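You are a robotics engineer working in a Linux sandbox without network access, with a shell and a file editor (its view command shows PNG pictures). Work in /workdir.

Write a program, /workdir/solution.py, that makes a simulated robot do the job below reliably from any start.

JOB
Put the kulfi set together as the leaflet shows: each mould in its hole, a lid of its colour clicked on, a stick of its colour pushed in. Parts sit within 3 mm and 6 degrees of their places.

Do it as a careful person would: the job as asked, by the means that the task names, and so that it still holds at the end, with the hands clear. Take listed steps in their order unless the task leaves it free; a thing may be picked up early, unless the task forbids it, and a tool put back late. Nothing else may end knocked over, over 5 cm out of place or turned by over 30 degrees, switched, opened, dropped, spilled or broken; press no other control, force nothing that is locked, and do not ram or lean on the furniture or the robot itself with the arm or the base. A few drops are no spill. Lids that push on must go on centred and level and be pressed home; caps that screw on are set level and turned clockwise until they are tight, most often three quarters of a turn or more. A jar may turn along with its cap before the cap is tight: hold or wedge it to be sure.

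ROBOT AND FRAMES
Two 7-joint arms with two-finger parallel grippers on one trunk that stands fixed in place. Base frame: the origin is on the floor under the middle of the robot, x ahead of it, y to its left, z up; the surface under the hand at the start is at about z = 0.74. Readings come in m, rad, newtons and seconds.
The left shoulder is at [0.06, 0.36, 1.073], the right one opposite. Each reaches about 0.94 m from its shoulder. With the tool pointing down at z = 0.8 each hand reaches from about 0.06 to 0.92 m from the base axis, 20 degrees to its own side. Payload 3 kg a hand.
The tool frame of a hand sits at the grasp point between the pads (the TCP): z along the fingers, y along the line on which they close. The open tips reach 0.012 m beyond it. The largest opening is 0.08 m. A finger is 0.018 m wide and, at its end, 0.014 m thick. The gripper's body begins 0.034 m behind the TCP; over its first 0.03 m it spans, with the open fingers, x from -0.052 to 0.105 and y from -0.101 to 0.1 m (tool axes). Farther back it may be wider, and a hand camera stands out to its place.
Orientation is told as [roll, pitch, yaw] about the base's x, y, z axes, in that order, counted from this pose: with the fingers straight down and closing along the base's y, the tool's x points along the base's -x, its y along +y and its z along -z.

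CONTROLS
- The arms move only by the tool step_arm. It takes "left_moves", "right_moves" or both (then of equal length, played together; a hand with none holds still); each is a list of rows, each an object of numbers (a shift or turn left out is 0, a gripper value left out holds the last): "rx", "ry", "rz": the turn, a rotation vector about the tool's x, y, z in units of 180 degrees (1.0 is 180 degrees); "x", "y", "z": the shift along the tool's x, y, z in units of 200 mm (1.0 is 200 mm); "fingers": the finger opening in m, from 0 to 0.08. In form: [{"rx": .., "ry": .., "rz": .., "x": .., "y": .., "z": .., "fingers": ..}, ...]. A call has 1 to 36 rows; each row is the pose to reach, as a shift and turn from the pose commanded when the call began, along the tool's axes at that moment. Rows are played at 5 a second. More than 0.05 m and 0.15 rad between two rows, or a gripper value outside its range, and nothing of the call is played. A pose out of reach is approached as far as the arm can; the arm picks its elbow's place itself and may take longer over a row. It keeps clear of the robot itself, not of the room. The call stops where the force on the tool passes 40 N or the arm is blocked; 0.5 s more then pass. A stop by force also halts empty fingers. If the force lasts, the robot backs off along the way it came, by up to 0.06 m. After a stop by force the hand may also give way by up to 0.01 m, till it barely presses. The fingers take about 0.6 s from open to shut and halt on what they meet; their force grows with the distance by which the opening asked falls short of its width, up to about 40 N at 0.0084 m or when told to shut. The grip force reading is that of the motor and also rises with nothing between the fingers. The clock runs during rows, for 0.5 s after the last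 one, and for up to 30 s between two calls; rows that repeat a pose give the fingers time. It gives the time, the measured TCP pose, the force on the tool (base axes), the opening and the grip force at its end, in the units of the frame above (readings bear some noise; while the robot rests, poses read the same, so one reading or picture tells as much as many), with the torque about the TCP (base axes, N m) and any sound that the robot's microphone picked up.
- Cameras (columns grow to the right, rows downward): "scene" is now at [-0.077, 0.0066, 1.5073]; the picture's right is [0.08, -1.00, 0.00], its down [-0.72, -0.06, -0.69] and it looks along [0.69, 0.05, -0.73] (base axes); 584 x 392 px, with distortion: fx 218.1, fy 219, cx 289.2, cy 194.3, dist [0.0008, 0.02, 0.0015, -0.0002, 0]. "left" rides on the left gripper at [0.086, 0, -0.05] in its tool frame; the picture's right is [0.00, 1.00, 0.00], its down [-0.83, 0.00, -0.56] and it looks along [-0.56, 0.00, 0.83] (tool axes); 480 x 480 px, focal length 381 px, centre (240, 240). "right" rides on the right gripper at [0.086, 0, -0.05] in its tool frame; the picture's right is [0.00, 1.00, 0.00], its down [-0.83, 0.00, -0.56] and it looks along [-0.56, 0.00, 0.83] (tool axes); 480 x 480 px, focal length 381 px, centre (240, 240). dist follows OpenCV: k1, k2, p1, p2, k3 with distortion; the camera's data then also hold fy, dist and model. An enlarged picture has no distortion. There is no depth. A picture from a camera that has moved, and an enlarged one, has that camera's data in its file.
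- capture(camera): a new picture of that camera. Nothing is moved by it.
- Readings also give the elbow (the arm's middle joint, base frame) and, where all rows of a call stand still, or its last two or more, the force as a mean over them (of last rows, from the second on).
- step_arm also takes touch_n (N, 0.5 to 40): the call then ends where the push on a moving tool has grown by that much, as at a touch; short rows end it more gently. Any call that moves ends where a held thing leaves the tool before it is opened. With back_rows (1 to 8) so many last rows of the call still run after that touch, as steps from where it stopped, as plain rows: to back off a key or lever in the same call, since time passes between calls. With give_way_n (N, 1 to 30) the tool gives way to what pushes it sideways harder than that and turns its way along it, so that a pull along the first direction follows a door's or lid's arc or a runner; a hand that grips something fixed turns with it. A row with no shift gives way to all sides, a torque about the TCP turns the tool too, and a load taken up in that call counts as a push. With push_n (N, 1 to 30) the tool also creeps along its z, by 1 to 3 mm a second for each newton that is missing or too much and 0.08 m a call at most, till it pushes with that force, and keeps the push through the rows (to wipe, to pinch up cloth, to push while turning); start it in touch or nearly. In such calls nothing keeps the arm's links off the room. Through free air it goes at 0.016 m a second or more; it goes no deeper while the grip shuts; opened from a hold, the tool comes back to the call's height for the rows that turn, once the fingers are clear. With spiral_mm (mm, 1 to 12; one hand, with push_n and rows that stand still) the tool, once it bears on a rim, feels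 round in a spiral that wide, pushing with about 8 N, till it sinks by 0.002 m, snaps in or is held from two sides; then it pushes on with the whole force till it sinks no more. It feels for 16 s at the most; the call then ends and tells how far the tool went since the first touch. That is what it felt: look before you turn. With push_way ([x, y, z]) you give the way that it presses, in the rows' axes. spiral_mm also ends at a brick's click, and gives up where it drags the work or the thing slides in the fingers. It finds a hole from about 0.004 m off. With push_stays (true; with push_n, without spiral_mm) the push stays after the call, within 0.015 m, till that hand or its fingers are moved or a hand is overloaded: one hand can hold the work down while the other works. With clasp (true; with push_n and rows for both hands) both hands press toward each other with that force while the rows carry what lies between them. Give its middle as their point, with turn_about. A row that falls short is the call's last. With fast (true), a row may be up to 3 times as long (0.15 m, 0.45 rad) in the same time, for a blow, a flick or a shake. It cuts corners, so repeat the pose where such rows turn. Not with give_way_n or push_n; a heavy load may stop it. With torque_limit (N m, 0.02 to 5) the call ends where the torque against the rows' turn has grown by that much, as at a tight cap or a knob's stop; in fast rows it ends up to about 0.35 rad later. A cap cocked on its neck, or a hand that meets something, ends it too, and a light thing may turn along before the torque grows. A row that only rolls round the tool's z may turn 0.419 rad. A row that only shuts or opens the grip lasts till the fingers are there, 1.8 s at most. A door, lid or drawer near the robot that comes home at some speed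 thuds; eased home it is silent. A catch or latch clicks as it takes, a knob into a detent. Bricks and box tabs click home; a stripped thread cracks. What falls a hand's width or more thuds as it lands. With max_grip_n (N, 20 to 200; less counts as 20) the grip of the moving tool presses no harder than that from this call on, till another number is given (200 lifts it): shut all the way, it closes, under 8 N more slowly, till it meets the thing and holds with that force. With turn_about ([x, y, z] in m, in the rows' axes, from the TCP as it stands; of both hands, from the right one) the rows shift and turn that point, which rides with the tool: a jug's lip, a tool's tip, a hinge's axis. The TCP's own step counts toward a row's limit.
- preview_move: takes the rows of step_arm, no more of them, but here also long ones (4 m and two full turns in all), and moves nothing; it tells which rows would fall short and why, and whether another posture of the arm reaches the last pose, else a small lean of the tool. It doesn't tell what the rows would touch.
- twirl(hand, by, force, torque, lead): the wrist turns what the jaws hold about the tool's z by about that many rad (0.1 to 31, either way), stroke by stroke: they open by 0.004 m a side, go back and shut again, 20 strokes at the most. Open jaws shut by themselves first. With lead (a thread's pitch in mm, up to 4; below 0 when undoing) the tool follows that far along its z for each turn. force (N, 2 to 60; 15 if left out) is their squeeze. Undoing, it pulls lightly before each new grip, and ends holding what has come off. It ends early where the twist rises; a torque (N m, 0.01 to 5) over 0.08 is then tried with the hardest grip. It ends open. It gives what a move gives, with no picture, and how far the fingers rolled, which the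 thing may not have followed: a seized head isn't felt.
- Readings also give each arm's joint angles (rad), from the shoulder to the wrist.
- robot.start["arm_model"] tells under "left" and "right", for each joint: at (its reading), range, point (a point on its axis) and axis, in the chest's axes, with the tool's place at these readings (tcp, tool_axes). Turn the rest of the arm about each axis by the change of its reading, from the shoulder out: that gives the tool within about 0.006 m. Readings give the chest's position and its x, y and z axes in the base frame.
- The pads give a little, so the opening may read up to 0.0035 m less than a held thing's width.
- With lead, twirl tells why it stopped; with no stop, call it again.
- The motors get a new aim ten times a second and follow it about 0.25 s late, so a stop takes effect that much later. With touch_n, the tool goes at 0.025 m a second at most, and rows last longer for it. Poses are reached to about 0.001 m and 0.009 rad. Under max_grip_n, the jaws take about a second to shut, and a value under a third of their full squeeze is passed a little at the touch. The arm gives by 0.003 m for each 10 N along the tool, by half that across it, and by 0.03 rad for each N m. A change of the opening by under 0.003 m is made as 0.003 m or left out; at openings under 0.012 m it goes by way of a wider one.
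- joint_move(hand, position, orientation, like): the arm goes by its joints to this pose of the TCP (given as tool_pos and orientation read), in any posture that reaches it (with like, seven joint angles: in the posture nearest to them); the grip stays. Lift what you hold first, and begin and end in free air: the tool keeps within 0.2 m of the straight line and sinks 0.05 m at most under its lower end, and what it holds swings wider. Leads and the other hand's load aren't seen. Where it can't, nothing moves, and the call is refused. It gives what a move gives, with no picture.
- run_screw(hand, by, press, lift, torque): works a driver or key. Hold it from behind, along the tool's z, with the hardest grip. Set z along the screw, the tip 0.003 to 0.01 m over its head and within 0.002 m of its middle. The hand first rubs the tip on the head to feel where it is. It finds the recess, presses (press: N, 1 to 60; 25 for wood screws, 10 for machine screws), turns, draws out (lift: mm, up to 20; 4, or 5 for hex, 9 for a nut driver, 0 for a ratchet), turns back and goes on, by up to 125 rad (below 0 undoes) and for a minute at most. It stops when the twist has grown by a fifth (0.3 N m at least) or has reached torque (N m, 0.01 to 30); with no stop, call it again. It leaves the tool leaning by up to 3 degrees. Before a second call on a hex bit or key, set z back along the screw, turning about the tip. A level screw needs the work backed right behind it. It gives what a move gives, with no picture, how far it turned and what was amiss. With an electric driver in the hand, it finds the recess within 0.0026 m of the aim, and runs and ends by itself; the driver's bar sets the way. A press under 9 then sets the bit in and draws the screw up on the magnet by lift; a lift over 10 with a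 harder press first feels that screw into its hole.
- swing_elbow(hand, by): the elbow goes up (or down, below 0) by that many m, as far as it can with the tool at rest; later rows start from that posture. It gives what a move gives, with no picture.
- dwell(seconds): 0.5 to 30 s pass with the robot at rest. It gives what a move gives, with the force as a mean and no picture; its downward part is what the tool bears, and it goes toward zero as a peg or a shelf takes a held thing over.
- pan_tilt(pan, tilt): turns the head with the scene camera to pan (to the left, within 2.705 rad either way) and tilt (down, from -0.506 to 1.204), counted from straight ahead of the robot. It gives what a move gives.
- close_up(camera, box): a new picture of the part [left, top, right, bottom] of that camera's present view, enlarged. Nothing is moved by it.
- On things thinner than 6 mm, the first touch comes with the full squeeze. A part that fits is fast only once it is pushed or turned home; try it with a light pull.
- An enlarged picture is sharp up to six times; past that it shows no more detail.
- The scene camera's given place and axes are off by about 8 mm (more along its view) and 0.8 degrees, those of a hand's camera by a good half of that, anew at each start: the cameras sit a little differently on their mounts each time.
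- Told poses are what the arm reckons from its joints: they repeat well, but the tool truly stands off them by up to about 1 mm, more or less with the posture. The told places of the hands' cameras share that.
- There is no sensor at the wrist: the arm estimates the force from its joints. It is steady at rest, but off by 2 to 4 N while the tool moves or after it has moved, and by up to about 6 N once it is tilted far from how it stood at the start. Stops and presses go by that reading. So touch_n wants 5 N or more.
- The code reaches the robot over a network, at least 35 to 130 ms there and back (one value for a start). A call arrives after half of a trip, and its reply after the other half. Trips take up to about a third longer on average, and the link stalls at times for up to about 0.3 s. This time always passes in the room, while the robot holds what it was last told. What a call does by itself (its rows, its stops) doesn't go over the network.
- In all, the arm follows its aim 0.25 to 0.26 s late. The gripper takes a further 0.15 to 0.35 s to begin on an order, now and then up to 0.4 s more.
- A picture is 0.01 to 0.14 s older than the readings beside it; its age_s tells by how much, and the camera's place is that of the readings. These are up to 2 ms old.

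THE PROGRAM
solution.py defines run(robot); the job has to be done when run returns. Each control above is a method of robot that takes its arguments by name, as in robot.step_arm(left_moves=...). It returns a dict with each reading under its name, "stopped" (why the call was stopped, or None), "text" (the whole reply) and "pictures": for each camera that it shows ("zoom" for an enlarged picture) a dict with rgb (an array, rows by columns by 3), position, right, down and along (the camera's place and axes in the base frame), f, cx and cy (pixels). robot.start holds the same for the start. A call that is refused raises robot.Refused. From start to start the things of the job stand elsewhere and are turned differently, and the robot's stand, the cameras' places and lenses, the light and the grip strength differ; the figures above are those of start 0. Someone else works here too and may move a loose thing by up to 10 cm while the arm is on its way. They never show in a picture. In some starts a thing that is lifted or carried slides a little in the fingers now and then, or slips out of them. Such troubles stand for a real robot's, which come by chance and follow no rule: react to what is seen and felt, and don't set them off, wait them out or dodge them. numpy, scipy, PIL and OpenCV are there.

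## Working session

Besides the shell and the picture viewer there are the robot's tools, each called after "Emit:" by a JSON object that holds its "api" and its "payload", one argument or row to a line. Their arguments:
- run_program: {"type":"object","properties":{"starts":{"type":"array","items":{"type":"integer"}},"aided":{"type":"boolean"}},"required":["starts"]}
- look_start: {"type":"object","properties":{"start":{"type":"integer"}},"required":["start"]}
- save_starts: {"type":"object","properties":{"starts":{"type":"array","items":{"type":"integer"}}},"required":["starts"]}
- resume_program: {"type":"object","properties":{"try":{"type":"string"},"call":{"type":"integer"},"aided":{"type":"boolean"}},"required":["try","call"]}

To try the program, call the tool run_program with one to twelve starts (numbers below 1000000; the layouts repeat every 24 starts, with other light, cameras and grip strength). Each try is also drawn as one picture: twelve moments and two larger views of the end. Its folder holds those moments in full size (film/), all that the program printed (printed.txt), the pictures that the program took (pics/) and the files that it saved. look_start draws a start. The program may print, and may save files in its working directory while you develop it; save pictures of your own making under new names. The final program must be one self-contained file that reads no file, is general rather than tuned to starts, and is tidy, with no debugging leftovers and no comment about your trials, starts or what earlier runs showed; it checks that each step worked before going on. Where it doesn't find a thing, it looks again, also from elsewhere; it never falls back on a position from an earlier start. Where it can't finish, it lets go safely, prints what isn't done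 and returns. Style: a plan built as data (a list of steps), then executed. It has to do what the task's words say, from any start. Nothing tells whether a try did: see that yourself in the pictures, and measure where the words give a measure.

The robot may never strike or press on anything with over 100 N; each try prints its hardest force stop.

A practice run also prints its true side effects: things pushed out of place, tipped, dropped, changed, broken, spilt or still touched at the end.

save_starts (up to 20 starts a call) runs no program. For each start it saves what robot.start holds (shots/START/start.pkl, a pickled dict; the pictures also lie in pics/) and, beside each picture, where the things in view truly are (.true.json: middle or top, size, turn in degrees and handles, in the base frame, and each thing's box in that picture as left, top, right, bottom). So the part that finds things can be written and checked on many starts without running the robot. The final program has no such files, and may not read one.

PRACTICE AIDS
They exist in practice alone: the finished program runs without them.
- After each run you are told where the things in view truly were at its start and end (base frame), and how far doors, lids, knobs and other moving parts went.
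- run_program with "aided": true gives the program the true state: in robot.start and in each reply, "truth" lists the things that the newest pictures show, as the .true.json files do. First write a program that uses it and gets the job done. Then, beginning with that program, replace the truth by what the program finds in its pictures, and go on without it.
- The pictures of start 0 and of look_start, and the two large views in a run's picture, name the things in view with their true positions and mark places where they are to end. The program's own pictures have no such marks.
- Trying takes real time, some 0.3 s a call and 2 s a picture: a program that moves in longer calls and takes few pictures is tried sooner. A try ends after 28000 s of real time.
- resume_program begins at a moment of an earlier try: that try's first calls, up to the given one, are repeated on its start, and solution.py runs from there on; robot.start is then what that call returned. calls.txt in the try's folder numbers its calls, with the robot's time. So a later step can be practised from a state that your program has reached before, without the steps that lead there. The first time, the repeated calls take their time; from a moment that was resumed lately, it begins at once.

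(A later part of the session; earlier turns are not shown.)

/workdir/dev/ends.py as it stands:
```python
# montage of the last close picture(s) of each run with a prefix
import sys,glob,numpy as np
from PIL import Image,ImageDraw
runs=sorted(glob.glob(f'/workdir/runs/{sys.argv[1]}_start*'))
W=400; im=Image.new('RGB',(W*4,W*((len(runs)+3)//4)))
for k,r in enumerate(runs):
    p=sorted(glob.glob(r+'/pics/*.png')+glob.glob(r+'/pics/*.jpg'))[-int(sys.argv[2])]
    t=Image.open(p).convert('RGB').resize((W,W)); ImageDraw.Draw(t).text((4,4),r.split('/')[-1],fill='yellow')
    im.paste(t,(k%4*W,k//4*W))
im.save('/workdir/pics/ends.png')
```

Emit:
{"api": "run_program", "payload": {
  "starts": [284,285,286,287,288,289,290,291,292,293,294,295],
  "aided": false
}}

```text
start 284: the program ran to its end; ended at 772 s after 451 calls; force stops 0; side effects: none; picture: runs/079_start284/film.png
truly, at the start (base frame, m): kulfi stand middle [0.742, 0.07, 0.765], turned 160.0 degrees; red mould middle [0.688, 0.232, 0.78], turned 34.0 degrees; red stick middle [0.548, 0.08, 0.791], turned -95.0 degrees; yellow mould middle [0.655, 0.313, 0.78], turned -161.0 degrees; yellow stick middle [0.559, 0.214, 0.791], turned -95.0 degrees; green mould middle [0.85, 0.352, 0.78], turned 137.0 degrees; green stick middle [0.544, 0.035, 0.791], turned -95.0 degrees; blue mould middle [0.62, 0.46, 0.78], turned 83.0 degrees; blue stick middle [0.552, 0.125, 0.791], turned -95.0 degrees; pink mould middle [0.489, 0.323, 0.78], turned 179.0 degrees; pink stick middle [0.541, -0.01, 0.791], turned -95.0 degrees; purple mould middle [0.459, 0.186, 0.78], turned -148.0 degrees; purple stick middle [0.555, 0.169, 0.791], turned -95.0 degrees; red lid middle [0.834, -0.202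, 0.749], turned -151.0 degrees; yellow lid middle [0.81, -0.109, 0.749], turned 137.0 degrees; green lid middle [0.5, -0.199, 0.749], turned 172.0 degrees
truly, at the end (base frame, m): kulfi stand middle [0.696, 0.025, 0.765], turned 109.0 degrees; red mould middle [0.707, 0.103, 0.788], turned 24.0 degrees; red stick middle [0.706, 0.102, 0.826], turned -84.0 degrees; yellow mould middle [0.729, 0.036, 0.788], turned 180.0 degrees; yellow stick middle [0.73, 0.036, 0.826], turned -106.0 degrees; green mould middle [0.753, -0.03, 0.788], turned 118.0 degrees; green stick middle [0.754, -0.029, 0.826], turned -104.0 degrees; blue mould middle [0.64, 0.078, 0.788], turned 2.0 degrees; blue stick middle [0.641, 0.078, 0.826], turned -95.0 degrees; pink mould middle [0.664, 0.014, 0.788], turned 119.0 degrees; pink stick middle [0.664, 0.014, 0.826], turned -93.0 degrees; purple mould middle [0.687, -0.053, 0.788], turned 152.0 degrees; purple stick middle [0.688, -0.053, 0.826], turned -106.0 degrees; red lid middle [0.707, 0.103, 0.829], turned -125.0 degrees; yellow lid middle [0.729, 0.036, 0.829], turned 157.0 degrees; green lid middle [0.753, -0.03, 0.829], turned 172.0 degrees
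The kulfi set is put together.

start 285: the program ran to its end; ended at 864 s after 488 calls; force stops 0; side effects: none; picture: runs/079_start285/film.png
truly, at the start (base frame, m): kulfi stand middle [0.826, 0.119, 0.765], turned -6.0 degrees; red mould middle [0.601, 0.44, 0.78], turned 107.0 degrees; red stick middle [0.62, 0.192, 0.791], turned -87.0 degrees; yellow mould middle [0.785, 0.295, 0.78], turned 136.0 degrees; yellow stick middle [0.613, 0.326, 0.791], turned -87.0 degrees; green mould middle [0.678, 0.511, 0.78], turned 107.0 degrees; green stick middle [0.623, 0.147, 0.791], turned -87.0 degrees; blue mould middle [0.888, 0.278, 0.78], turned -178.0 degrees; blue stick middle [0.618, 0.237, 0.791], turned -87.0 degrees; pink mould middle [0.907, 0.416, 0.78], turned 166.0 degrees; pink stick middle [0.625, 0.102, 0.791], turned -87.0 degrees; purple mould middle [0.7, 0.432, 0.78], turned 159.0 degrees; purple stick middle [0.616, 0.282, 0.791], turned -87.0 degrees; red lid middle [0.647, -0.183, 0.749], turned 94.0 degrees; yellow lid middle [0.676, -0.084, 0.749], turned 68.0 degrees; green lid middle [0.64, 0.014, 0.749], turned 121.0 degrees
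truly, at the end (base frame, m): kulfi stand middle [0.737, 0.014, 0.765], turned 84.0 degrees; red mould middle [0.778, 0.08, 0.788], turned 67.0 degrees; red stick middle [0.779, 0.08, 0.826], turned -96.0 degrees; yellow mould middle [0.772, 0.011, 0.788], turned 146.0 degrees; yellow stick middle [0.773, 0.01, 0.826], turned -68.0 degrees; green mould middle [0.764, -0.059, 0.788], turned 109.0 degrees; green stick middle [0.765, -0.059, 0.826], turned -107.0 degrees; blue mould middle [0.709, 0.087, 0.788], turned 52.0 degrees; blue stick middle [0.709, 0.086, 0.826], turned -97.0 degrees; pink mould middle [0.702, 0.018, 0.788], turned -155.0 degrees; pink stick middle [0.702, 0.017, 0.826], turned -86.0 degrees; purple mould middle [0.695, -0.052, 0.788], turned 139.0 degrees; purple stick middle [0.695, -0.053, 0.826], turned -116.0 degrees; red lid middle [0.778, 0.08, 0.829], turned 95.0 degrees; yellow lid middle [0.772, 0.011, 0.829], turned 37.0 degrees; green lid middle [0.764, -0.059, 0.829], turned 85.0 degrees
The kulfi set is put together.

start 286: the program ran to its end; ended at 821 s after 471 calls; force stops 0; side effects: none; picture: runs/079_start286/film.png
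truly, at the start (base frame, m): kulfi stand middle [0.752, -0.053, 0.765], turned -148.0 degrees; red mould middle [0.524, 0.272, 0.78], turned -116.0 degrees; red stick middle [0.502, -0.085, 0.791], turned -94.0 degrees; yellow mould middle [0.742, 0.103, 0.78], turned 11.0 degrees; yellow stick middle [0.511, 0.05, 0.791], turned -94.0 degrees; green mould middle [0.737, 0.176, 0.78], turned 44.0 degrees; green stick middle [0.499, -0.13, 0.791], turned -94.0 degrees; blue mould middle [0.613, 0.172, 0.78], turned -111.0 degrees; blue stick middle [0.505, -0.04, 0.791], turned -94.0 degrees; pink mould middle [0.503, 0.198, 0.78], turned 14.0 degrees; pink stick middle [0.497, -0.175, 0.791], turned -94.0 degrees; purple mould middle [0.625, 0.335, 0.78], turned -143.0 degrees; purple stick middle [0.508, 0.005, 0.791], turned -94.0 degrees; red lid middle [0.721, -0.39, 0.749], turned -168.0 degrees; yellow lid middle [0.55, -0.379, 0.749], turned 55.0 degrees; green lid middle [0.697, -0.23, 0.749], turned 44.0 degrees
truly, at the end (base frame, m): kulfi stand middle [0.678, -0.052, 0.765], turned -139.0 degrees; red mould middle [0.754, -0.033, 0.788], turned -136.0 degrees; red stick middle [0.755, -0.033, 0.826], turned -103.0 degrees; yellow mould middle [0.702, -0.078, 0.788], turned 30.0 degrees; yellow stick middle [0.702, -0.079, 0.826], turned -84.0 degrees; green mould middle [0.649, -0.125, 0.788], turned 2.0 degrees; green stick middle [0.649, -0.124, 0.826], turned -84.0 degrees; blue mould middle [0.709, 0.02, 0.788], turned -120.0 degrees; blue stick middle [0.709, 0.02, 0.826], turned -124.0 degrees; pink mould middle [0.656, -0.026, 0.788], turned -6.0 degrees; pink stick middle [0.656, -0.026, 0.826], turned -73.0 degrees; purple mould middle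 [0.603, -0.071, 0.788], turned -173.0 degrees; purple stick middle [0.604, -0.072, 0.826], turned -93.0 degrees; red lid middle [0.754, -0.033, 0.829], turned -128.0 degrees; yellow lid middle [0.702, -0.078, 0.829], turned 95.0 degrees; green lid middle [0.649, -0.125, 0.829], turned 43.0 degrees
fit the green mould: the green mould is not where it was
The kulfi set is put together.

start 287: the program ran to its end; ended at 798 s after 468 calls; force stops 0; side effects: none; picture: runs/079_start287/film.png
truly, at the start (base frame, m): kulfi stand middle [0.787, 0.004, 0.765], turned 16.0 degrees; red mould middle [0.667, 0.161, 0.78], turned 39.0 degrees; red stick middle [0.579, -0.024, 0.791], turned -90.0 degrees; yellow mould middle [0.861, 0.181, 0.78], turned 32.0 degrees; yellow stick middle [0.579, 0.111, 0.791], turned -90.0 degrees; green mould middle [0.54, 0.282, 0.78], turned 95.0 degrees; green stick middle [0.579, -0.069, 0.791], turned -90.0 degrees; blue mould middle [0.627, 0.265, 0.78], turned -93.0 degrees; blue stick middle [0.579, 0.021, 0.791], turned -90.0 degrees; pink mould middle [0.799, 0.317, 0.78], turned 112.0 degrees; pink stick middle [0.579, -0.114, 0.791], turned -90.0 degrees; purple mould middle [0.65, 0.359, 0.78], turned -74.0 degrees; purple stick middle [0.579, 0.066, 0.791], turned -90.0 degrees; red lid middle [0.601, -0.207, 0.749], turned -71.0 degrees; yellow lid middle [0.865, -0.393, 0.749], turned -119.0 degrees; green lid middle [0.835, -0.257, 0.749], turned 151.0 degrees
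truly, at the end (base frame, m): kulfi stand middle [0.712, 0.003, 0.765], turned 96.0 degrees; red mould middle [0.741, 0.077, 0.788], turned 59.0 degrees; red stick middle [0.741, 0.076, 0.826], turned -80.0 degrees; yellow mould middle [0.748, 0.007, 0.788], turned -19.0 degrees; yellow stick middle [0.748, 0.006, 0.826], turned -90.0 degrees; green mould middle [0.754, -0.063, 0.788], turned 95.0 degrees; green stick middle [0.755, -0.063, 0.826], turned -89.0 degrees; blue mould middle [0.671, 0.069, 0.788], turned -94.0 degrees; blue stick middle [0.671, 0.069, 0.826], turned -89.0 degrees; pink mould middle [0.678, -0.001, 0.788], turned 123.0 degrees; pink stick middle [0.678, 0.0, 0.826], turned -89.0 degrees; purple mould middle [0.684, -0.07, 0.788], turned -73.0 degrees; purple stick middle [0.685, -0.071, 0.826], turned -101.0 degrees; red lid middle [0.741, 0.077, 0.829], turned -61.0 degrees; yellow lid middle [0.748, 0.007, 0.829], turned -79.0 degrees; green lid middle [0.754, -0.063, 0.829], turned -168.0 degrees
The kulfi set is put together.

start 288: the program ran to its end; ended at 713 s after 425 calls; force stops 0; side effects: none; picture: runs/079_start288/film.png
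truly, at the start (base frame, m): kulfi stand middle [0.727, 0.124, 0.765], turned 165.0 degrees; red mould middle [0.816, 0.291, 0.78], turned -116.0 degrees; red stick middle [0.501, 0.108, 0.791], turned -86.0 degrees; yellow mould middle [0.625, 0.464, 0.78], turned -18.0 degrees; yellow stick middle [0.49, 0.242, 0.791], turned -86.0 degrees; green mould middle [0.551, 0.481, 0.78], turned -22.0 degrees; green stick middle [0.504, 0.063, 0.791], turned -86.0 degrees; blue mould middle [0.726, 0.268, 0.78], turned 44.0 degrees; blue stick middle [0.497, 0.153, 0.791], turned -86.0 degrees; pink mould middle [0.567, 0.326, 0.78], turned 30.0 degrees; pink stick middle [0.508, 0.018, 0.791], turned -86.0 degrees; purple mould middle [0.779, 0.382, 0.78], turned -51.0 degrees; purple stick middle [0.494, 0.197, 0.791], turned -86.0 degrees; red lid middle [0.65, -0.173, 0.749], turned -175.0 degrees; yellow lid middle [0.502, -0.179, 0.749], turned -103.0 degrees; green lid middle [0.781, -0.273, 0.749], turned 92.0 degrees
truly, at the end (base frame, m): kulfi stand middle [0.667, 0.052, 0.765], turned 126.0 degrees; red mould middle [0.656, 0.129, 0.788], turned -136.0 degrees; red stick middle [0.656, 0.129, 0.826], turned -84.0 degrees; yellow mould middle [0.697, 0.072, 0.788], turned -58.0 degrees; yellow stick middle [0.697, 0.072, 0.826], turned -97.0 degrees; green mould middle [0.737, 0.016, 0.788], turned -62.0 degrees; green stick middle [0.738, 0.016, 0.826], turned -76.0 degrees; blue mould middle [0.598, 0.088, 0.788], turned 5.0 degrees; blue stick middle [0.598, 0.088, 0.826], turned -85.0 degrees; pink mould middle [0.639, 0.031, 0.788], turned 10.0 degrees; pink stick middle [0.639, 0.032, 0.826], turned -95.0 degrees; purple mould middle [0.68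, -0.025, 0.788], turned -102.0 degrees; purple stick middle [0.681, -0.025, 0.826], turned -95.0 degrees; red lid middle [0.656, 0.129, 0.829], turned -155.0 degrees; yellow lid middle [0.697, 0.072, 0.829], turned -93.0 degrees; green lid middle [0.737, 0.016, 0.829], turned 123.0 degrees
The kulfi set is put together.

start 289: the program ran to its end; ended at 847 s after 477 calls; force stops 0; side effects: none; picture: runs/079_start289/film.png
truly, at the start (base frame, m): kulfi stand middle [0.806, 0.019, 0.765], turned 165.0 degrees; red mould middle [0.67, 0.275, 0.78], turned -94.0 degrees; red stick middle [0.575, -0.042, 0.791], turned -98.0 degrees; yellow mould middle [0.649, 0.208, 0.78], turned -179.0 degrees; yellow stick middle [0.595, 0.091, 0.791], turned -98.0 degrees; green mould middle [0.765, 0.188, 0.78], turned 177.0 degrees; green stick middle [0.569, -0.087, 0.791], turned -98.0 degrees; blue mould middle [0.832, 0.335, 0.78], turned -3.0 degrees; blue stick middle [0.582, 0.002, 0.791], turned -98.0 degrees; pink mould middle [0.749, 0.368, 0.78], turned 34.0 degrees; pink stick middle [0.562, -0.131, 0.791], turned -98.0 degrees; purple mould middle [0.569, 0.276, 0.78], turned -96.0 degrees; purple stick middle [0.588, 0.047, 0.791], turned -98.0 degrees; red lid middle [0.897, -0.198, 0.749], turned 156.0 degrees; yellow lid middle [0.928, -0.325, 0.749], turned 140.0 degrees; green lid middle [0.679, -0.141, 0.749], turned -96.0 degrees
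truly, at the end (base frame, m): kulfi stand middle [0.717, 0.005, 0.765], turned -105.0 degrees; red mould middle [0.769, 0.064, 0.788], turned -117.0 degrees; red stick middle [0.769, 0.064, 0.826], turned -88.0 degrees; yellow mould middle [0.75, -0.004, 0.788], turned 170.0 degrees; yellow stick middle [0.751, -0.003, 0.826], turned -108.0 degrees; green mould middle [0.732, -0.071, 0.788], turned 177.0 degrees; green stick middle [0.732, -0.071, 0.826], turned -99.0 degrees; blue mould middle [0.701, 0.081, 0.788], turned 27.0 degrees; blue stick middle [0.701, 0.081, 0.826], turned -117.0 degrees; pink mould middle [0.683, 0.014, 0.788], turned 67.0 degrees; pink stick middle [0.684, 0.013, 0.826], turned -78.0 degrees; purple mould middle [0.665, -0.054, 0.788], turned -112.0 degrees; purple stick middle [0.665, -0.054, 0.826], turned -98.0 degrees; red lid middle [0.769, 0.064, 0.829], turned 172.0 degrees; yellow lid middle [0.75, -0.004, 0.829], turned 167.0 degrees; green lid middle [0.732, -0.071, 0.829], turned -145.0 degrees
fit the pink mould: the pink mould is not where it was
The kulfi set is put together.

start 290: the program ran to its end; ended at 820 s after 468 calls; force stops 0; side effects: none; picture: runs/079_start290/film.png
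truly, at the start (base frame, m): kulfi stand middle [0.789, 0.127, 0.765], turned 97.0 degrees; red mould middle [0.663, 0.267, 0.78], turned -75.0 degrees; red stick middle [0.549, 0.012, 0.791], turned -90.0 degrees; yellow mould middle [0.614, 0.424, 0.78], turned -17.0 degrees; yellow stick middle [0.549, 0.147, 0.791], turned -90.0 degrees; green mould middle [0.616, 0.137, 0.78], turned 178.0 degrees; green stick middle [0.549, -0.033, 0.791], turned -90.0 degrees; blue mould middle [0.549, 0.293, 0.78], turned -52.0 degrees; blue stick middle [0.549, 0.057, 0.791], turned -90.0 degrees; pink mould middle [0.477, 0.078, 0.78], turned -174.0 degrees; pink stick middle [0.549, -0.078, 0.791], turned -90.0 degrees; purple mould middle [0.76, 0.3, 0.78], turned 7.0 degrees; purple stick middle [0.549, 0.102, 0.791], turned -90.0 degrees; red lid middle [0.666, -0.162, 0.749], turned -94.0 degrees; yellow lid middle [0.64, -0.237, 0.749], turned -98.0 degrees; green lid middle [0.861, -0.396, 0.749], turned 40.0 degrees
truly, at the end (base frame, m): kulfi stand middle [0.684, -0.007, 0.765], turned 77.0 degrees; red mould middle [0.733, 0.053, 0.788], turned -95.0 degrees; red stick middle [0.734, 0.053, 0.826], turned -79.0 degrees; yellow mould middle [0.718, -0.016, 0.788], turned -49.0 degrees; yellow stick middle [0.719, -0.016, 0.826], turned -90.0 degrees; green mould middle [0.702, -0.084, 0.788], turned 82.0 degrees; green stick middle [0.702, -0.083, 0.826], turned -100.0 degrees; blue mould middle [0.666, 0.069, 0.788], turned -64.0 degrees; blue stick middle [0.667, 0.069, 0.826], turned -79.0 degrees; pink mould middle [0.65, 0.0, 0.788], turned 145.0 degrees; pink stick middle [0.65, 0.001, 0.826], turned -70.0 degrees; purple mould middle [0.635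, -0.069, 0.788], turned -4.0 degrees; purple stick middle [0.635, -0.069, 0.826], turned -101.0 degrees; red lid middle [0.733, 0.053, 0.829], turned -125.0 degrees; yellow lid middle [0.718, -0.016, 0.829], turned -121.0 degrees; green lid middle [0.702, -0.084, 0.829], turned 84.0 degrees
The kulfi set is put together.

start 291: the program ran to its end; ended at 734 s after 438 calls; force stops 0; side effects: none; picture: runs/079_start291/film.png
truly, at the start (base frame, m): kulfi stand middle [0.728, 0.043, 0.765], turned -23.0 degrees; red mould middle [0.721, 0.248, 0.78], turned -168.0 degrees; red stick middle [0.507, -0.035, 0.791], turned -98.0 degrees; yellow mould middle [0.642, 0.313, 0.78], turned -106.0 degrees; yellow stick middle [0.525, 0.099, 0.791], turned -98.0 degrees; green mould middle [0.847, 0.2, 0.78], turned -176.0 degrees; green stick middle [0.501, -0.08, 0.791], turned -98.0 degrees; blue mould middle [0.657, 0.449, 0.78], turned -99.0 degrees; blue stick middle [0.513, 0.01, 0.791], turned -98.0 degrees; pink mould middle [0.672, -0.131, 0.78], turned 97.0 degrees; pink stick middle [0.494, -0.124, 0.791], turned -98.0 degrees; purple mould middle [0.578, 0.193, 0.78], turned 86.0 degrees; purple stick middle [0.519, 0.054, 0.791], turned -98.0 degrees; red lid middle [0.848, -0.289, 0.749], turned 84.0 degrees; yellow lid middle [0.777, -0.143, 0.749], turned 131.0 degrees; green lid middle [0.61, -0.249, 0.749], turned 89.0 degrees
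truly, at the end (base frame, m): kulfi stand middle [0.681, 0.044, 0.765], turned -63.0 degrees; red mould middle [0.682, 0.122, 0.788], turned 172.0 degrees; red stick middle [0.682, 0.123, 0.826], turned -78.0 degrees; yellow mould middle [0.713, 0.06, 0.788], turned -127.0 degrees; yellow stick middle [0.713, 0.06, 0.826], turned -97.0 degrees; green mould middle [0.744, -0.003, 0.788], turned 134.0 degrees; green stick middle [0.745, -0.003, 0.826], turned -78.0 degrees; blue mould middle [0.619, 0.091, 0.788], turned -163.0 degrees; blue stick middle [0.619, 0.092, 0.826], turned -88.0 degrees; pink mould middle [0.65, 0.028, 0.788], turned 106.0 degrees; pink stick middle [0.651, 0.028, 0.826], turned -78.0 degrees; purple mould middle [0.682, -0.034, 0.788], turned 65.0 degrees; purple stick middle [0.682, -0.034, 0.826], turned -97.0 degrees; red lid middle [0.682, 0.122, 0.829], turned 133.0 degrees; yellow lid middle [0.713, 0.06, 0.829], turned 130.0 degrees; green lid middle [0.744, -0.003, 0.829], turned 98.0 degrees
The kulfi set is put together.

start 292: the program ran to its end; ended at 737 s after 433 calls; force stops 0; side effects: none; picture: runs/079_start292/film.png
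truly, at the start (base frame, m): kulfi stand middle [0.705, 0.05, 0.765], turned -90.0 degrees; red mould middle [0.796, 0.372, 0.78], turned -68.0 degrees; red stick middle [0.531, 0.009, 0.791], turned -109.0 degrees; yellow mould middle [0.668, 0.274, 0.78], turned -4.0 degrees; yellow stick middle [0.576, 0.136, 0.791], turned -109.0 degrees; green mould middle [0.653, 0.432, 0.78], turned -40.0 degrees; green stick middle [0.517, -0.034, 0.791], turned -109.0 degrees; blue mould middle [0.546, 0.369, 0.78], turned -64.0 degrees; blue stick middle [0.546, 0.051, 0.791], turned -109.0 degrees; pink mould middle [0.91, 0.275, 0.78], turned 68.0 degrees; pink stick middle [0.502, -0.076, 0.791], turned -109.0 degrees; purple mould middle [0.51, 0.261, 0.78], turned 171.0 degrees; purple stick middle [0.561, 0.094, 0.791], turned -109.0 degrees; red lid middle [0.737, -0.137, 0.749], turned -47.0 degrees; yellow lid middle [0.539, -0.293, 0.749], turned -8.0 degrees; green lid middle [0.52, -0.184, 0.749], turned -142.0 degrees
truly, at the end (base frame, m): kulfi stand middle [0.675, 0.02, 0.765], turned -100.0 degrees; red mould middle [0.721, 0.083, 0.788], turned -99.0 degrees; red stick middle [0.721, 0.083, 0.826], turned -98.0 degrees; yellow mould middle [0.709, 0.014, 0.788], turned -22.0 degrees; yellow stick middle [0.71, 0.013, 0.826], turned -110.0 degrees; green mould middle [0.698, -0.054, 0.788], turned -80.0 degrees; green stick middle [0.698, -0.054, 0.826], turned -119.0 degrees; blue mould middle [0.652, 0.095, 0.788], turned -84.0 degrees; blue stick middle [0.652, 0.095, 0.826], turned -110.0 degrees; pink mould middle [0.64, 0.026, 0.788], turned -24.0 degrees; pink stick middle [0.64, 0.026, 0.826], turned -101.0 degrees; purple mould middle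 [0.629, -0.043, 0.788], turned 170.0 degrees; purple stick middle [0.629, -0.043, 0.826], turned -120.0 degrees; red lid middle [0.721, 0.083, 0.829], turned -88.0 degrees; yellow lid middle [0.709, 0.014, 0.829], turned -16.0 degrees; green lid middle [0.698, -0.054, 0.829], turned -92.0 degrees
The kulfi set is put together.

start 293: the program ran to its end; ended at 734 s after 428 calls; force stops 0; side effects: none; picture: runs/079_start293/film.png
truly, at the start (base frame, m): kulfi stand middle [0.698, 0.034, 0.765], turned -160.0 degrees; red mould middle [0.663, 0.209, 0.78], turned -96.0 degrees; red stick middle [0.506, -0.028, 0.791], turned -93.0 degrees; yellow mould middle [0.52, 0.183, 0.78], turned 174.0 degrees; yellow stick middle [0.514, 0.107, 0.791], turned -93.0 degrees; green mould middle [0.489, 0.271, 0.78], turned 167.0 degrees; green stick middle [0.504, -0.073, 0.791], turned -93.0 degrees; blue mould middle [0.733, 0.313, 0.78], turned 76.0 degrees; blue stick middle [0.509, 0.017, 0.791], turned -93.0 degrees; pink mould middle [0.593, 0.378, 0.78], turned 99.0 degrees; pink stick middle [0.502, -0.118, 0.791], turned -93.0 degrees; purple mould middle [0.785, 0.216, 0.78], turned -19.0 degrees; purple stick middle [0.511, 0.062, 0.791], turned -93.0 degrees; red lid middle [0.718, -0.135, 0.749], turned -105.0 degrees; yellow lid middle [0.677, -0.272, 0.749], turned 120.0 degrees; green lid middle [0.61, -0.138, 0.749], turned 88.0 degrees
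truly, at the end (base frame, m): kulfi stand middle [0.669, 0.019, 0.765], turned -180.0 degrees; red mould middle [0.739, -0.015, 0.788], turned -86.0 degrees; red stick middle [0.738, -0.015, 0.826], turned -83.0 degrees; yellow mould middle [0.669, -0.017, 0.788], turned 136.0 degrees; yellow stick middle [0.669, -0.017, 0.826], turned -104.0 degrees; green mould middle [0.599, -0.016, 0.788], turned 148.0 degrees; green stick middle [0.599, -0.016, 0.826], turned -84.0 degrees; blue mould middle [0.739, 0.054, 0.788], turned 76.0 degrees; blue stick middle [0.74, 0.054, 0.826], turned -133.0 degrees; pink mould middle [0.669, 0.054, 0.788], turned 85.0 degrees; pink stick middle [0.67, 0.054, 0.826], turned -73.0 degrees; purple mould middle [0.598, 0.054, 0.788], turned -27.0 degrees; purple stick middle [0.599, 0.054, 0.826], turned -82.0 degrees; red lid middle [0.739, -0.015, 0.829], turned -135.0 degrees; yellow lid middle [0.669, -0.017, 0.829], turned 114.0 degrees; green lid middle [0.599, -0.016, 0.829], turned 18.0 degrees
The kulfi set is put together.

start 294: the program ran to its end; ended at 807 s after 472 calls; force stops 0; side effects: none; picture: runs/079_start294/film.png
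truly, at the start (base frame, m): kulfi stand middle [0.792, -0.051, 0.765], turned 82.0 degrees; red mould middle [0.568, 0.315, 0.78], turned -6.0 degrees; red stick middle [0.514, 0.086, 0.791], turned -87.0 degrees; yellow mould middle [0.692, 0.296, 0.78], turned -30.0 degrees; yellow stick middle [0.508, 0.221, 0.791], turned -87.0 degrees; green mould middle [0.833, 0.109, 0.78], turned -171.0 degrees; green stick middle [0.517, 0.041, 0.791], turned -87.0 degrees; blue mould middle [0.688, 0.194, 0.78], turned 62.0 degrees; blue stick middle [0.512, 0.131, 0.791], turned -87.0 degrees; pink mould middle [0.644, 0.388, 0.78], turned 163.0 degrees; pink stick middle [0.519, -0.004, 0.791], turned -87.0 degrees; purple mould middle [0.568, 0.436, 0.78], turned 155.0 degrees; purple stick middle [0.51, 0.176, 0.791], turned -87.0 degrees; red lid middle [0.548, -0.335, 0.749], turned 14.0 degrees; yellow lid middle [0.769, -0.357, 0.749], turned 130.0 degrees; green lid middle [0.641, -0.295, 0.749], turned 162.0 degrees
truly, at the end (base frame, m): kulfi stand middle [0.689, -0.004, 0.765], turned 122.0 degrees; red mould middle [0.682, 0.073, 0.788], turned -17.0 degrees; red stick middle [0.682, 0.073, 0.826], turned -77.0 degrees; yellow mould middle [0.718, 0.014, 0.788], turned -54.0 degrees; yellow stick middle [0.719, 0.013, 0.826], turned -97.0 degrees; green mould middle [0.757, -0.045, 0.788], turned 153.0 degrees; green stick middle [0.757, -0.045, 0.826], turned -107.0 degrees; blue mould middle [0.623, 0.037, 0.788], turned 23.0 degrees; blue stick middle [0.623, 0.037, 0.826], turned -87.0 degrees; pink mould middle [0.66, -0.023, 0.788], turned 104.0 degrees; pink stick middle [0.66, -0.023, 0.826], turned -87.0 degrees; purple mould middle [0.697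, -0.082, 0.788], turned 74.0 degrees; purple stick middle [0.697, -0.082, 0.826], turned -98.0 degrees; red lid middle [0.682, 0.073, 0.829], turned 43.0 degrees; yellow lid middle [0.718, 0.014, 0.829], turned 155.0 degrees; green lid middle [0.757, -0.045, 0.829], turned 175.0 degrees
The kulfi set is put together.

start 295: the program ran to its end; ended at 730 s after 436 calls; force stops 0; side effects: none; picture: runs/079_start295/film.png
truly, at the start (base frame, m): kulfi stand middle [0.732, 0.074, 0.765], turned -125.0 degrees; red mould middle [0.554, 0.214, 0.78], turned -79.0 degrees; red stick middle [0.52, -0.02, 0.791], turned -103.0 degrees; yellow mould middle [0.691, 0.346, 0.78], turned -134.0 degrees; yellow stick middle [0.551, 0.112, 0.791], turned -103.0 degrees; green mould middle [0.582, 0.429, 0.78], turned 90.0 degrees; green stick middle [0.51, -0.064, 0.791], turned -103.0 degrees; blue mould middle [0.683, 0.251, 0.78], turned -12.0 degrees; blue stick middle [0.53, 0.024, 0.791], turned -103.0 degrees; pink mould middle [0.494, 0.289, 0.78], turned -40.0 degrees; pink stick middle [0.5, -0.108, 0.791], turned -103.0 degrees; purple mould middle [0.739, 0.501, 0.78], turned -57.0 degrees; purple stick middle [0.541, 0.068, 0.791], turned -103.0 degrees; red lid middle [0.796, -0.263, 0.749], turned 79.0 degrees; yellow lid middle [0.636, -0.14, 0.749], turned 147.0 degrees; green lid middle [0.875, -0.338, 0.749], turned 19.0 degrees
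truly, at the end (base frame, m): kulfi stand middle [0.657, 0.015, 0.765], turned -106.0 degrees; red mould middle [0.71, 0.073, 0.788], turned -88.0 degrees; red stick middle [0.71, 0.073, 0.826], turned -93.0 degrees; yellow mould middle [0.691, 0.005, 0.788], turned -155.0 degrees; yellow stick middle [0.692, 0.004, 0.826], turned -103.0 degrees; green mould middle [0.671, -0.062, 0.788], turned 49.0 degrees; green stick middle [0.671, -0.062, 0.826], turned -92.0 degrees; blue mould middle [0.643, 0.091, 0.788], turned -33.0 degrees; blue stick middle [0.643, 0.092, 0.826], turned -123.0 degrees; pink mould middle [0.623, 0.024, 0.788], turned -59.0 degrees; pink stick middle [0.623, 0.024, 0.826], turned -92.0 degrees; purple mould middle [0.604, -0.042, 0.788], turned -95.0 degrees; purple stick middle [0.605, -0.042, 0.826], turned -104.0 degrees; red lid middle [0.71, 0.073, 0.829], turned 45.0 degrees; yellow lid middle [0.691, 0.005, 0.829], turned 176.0 degrees; green lid middle [0.671, -0.062, 0.829], turned 57.0 degrees
The kulfi set is put together.
```

```bash
cd /workdir && python dev/ends.py 079 3
```

```text
(no output)
```

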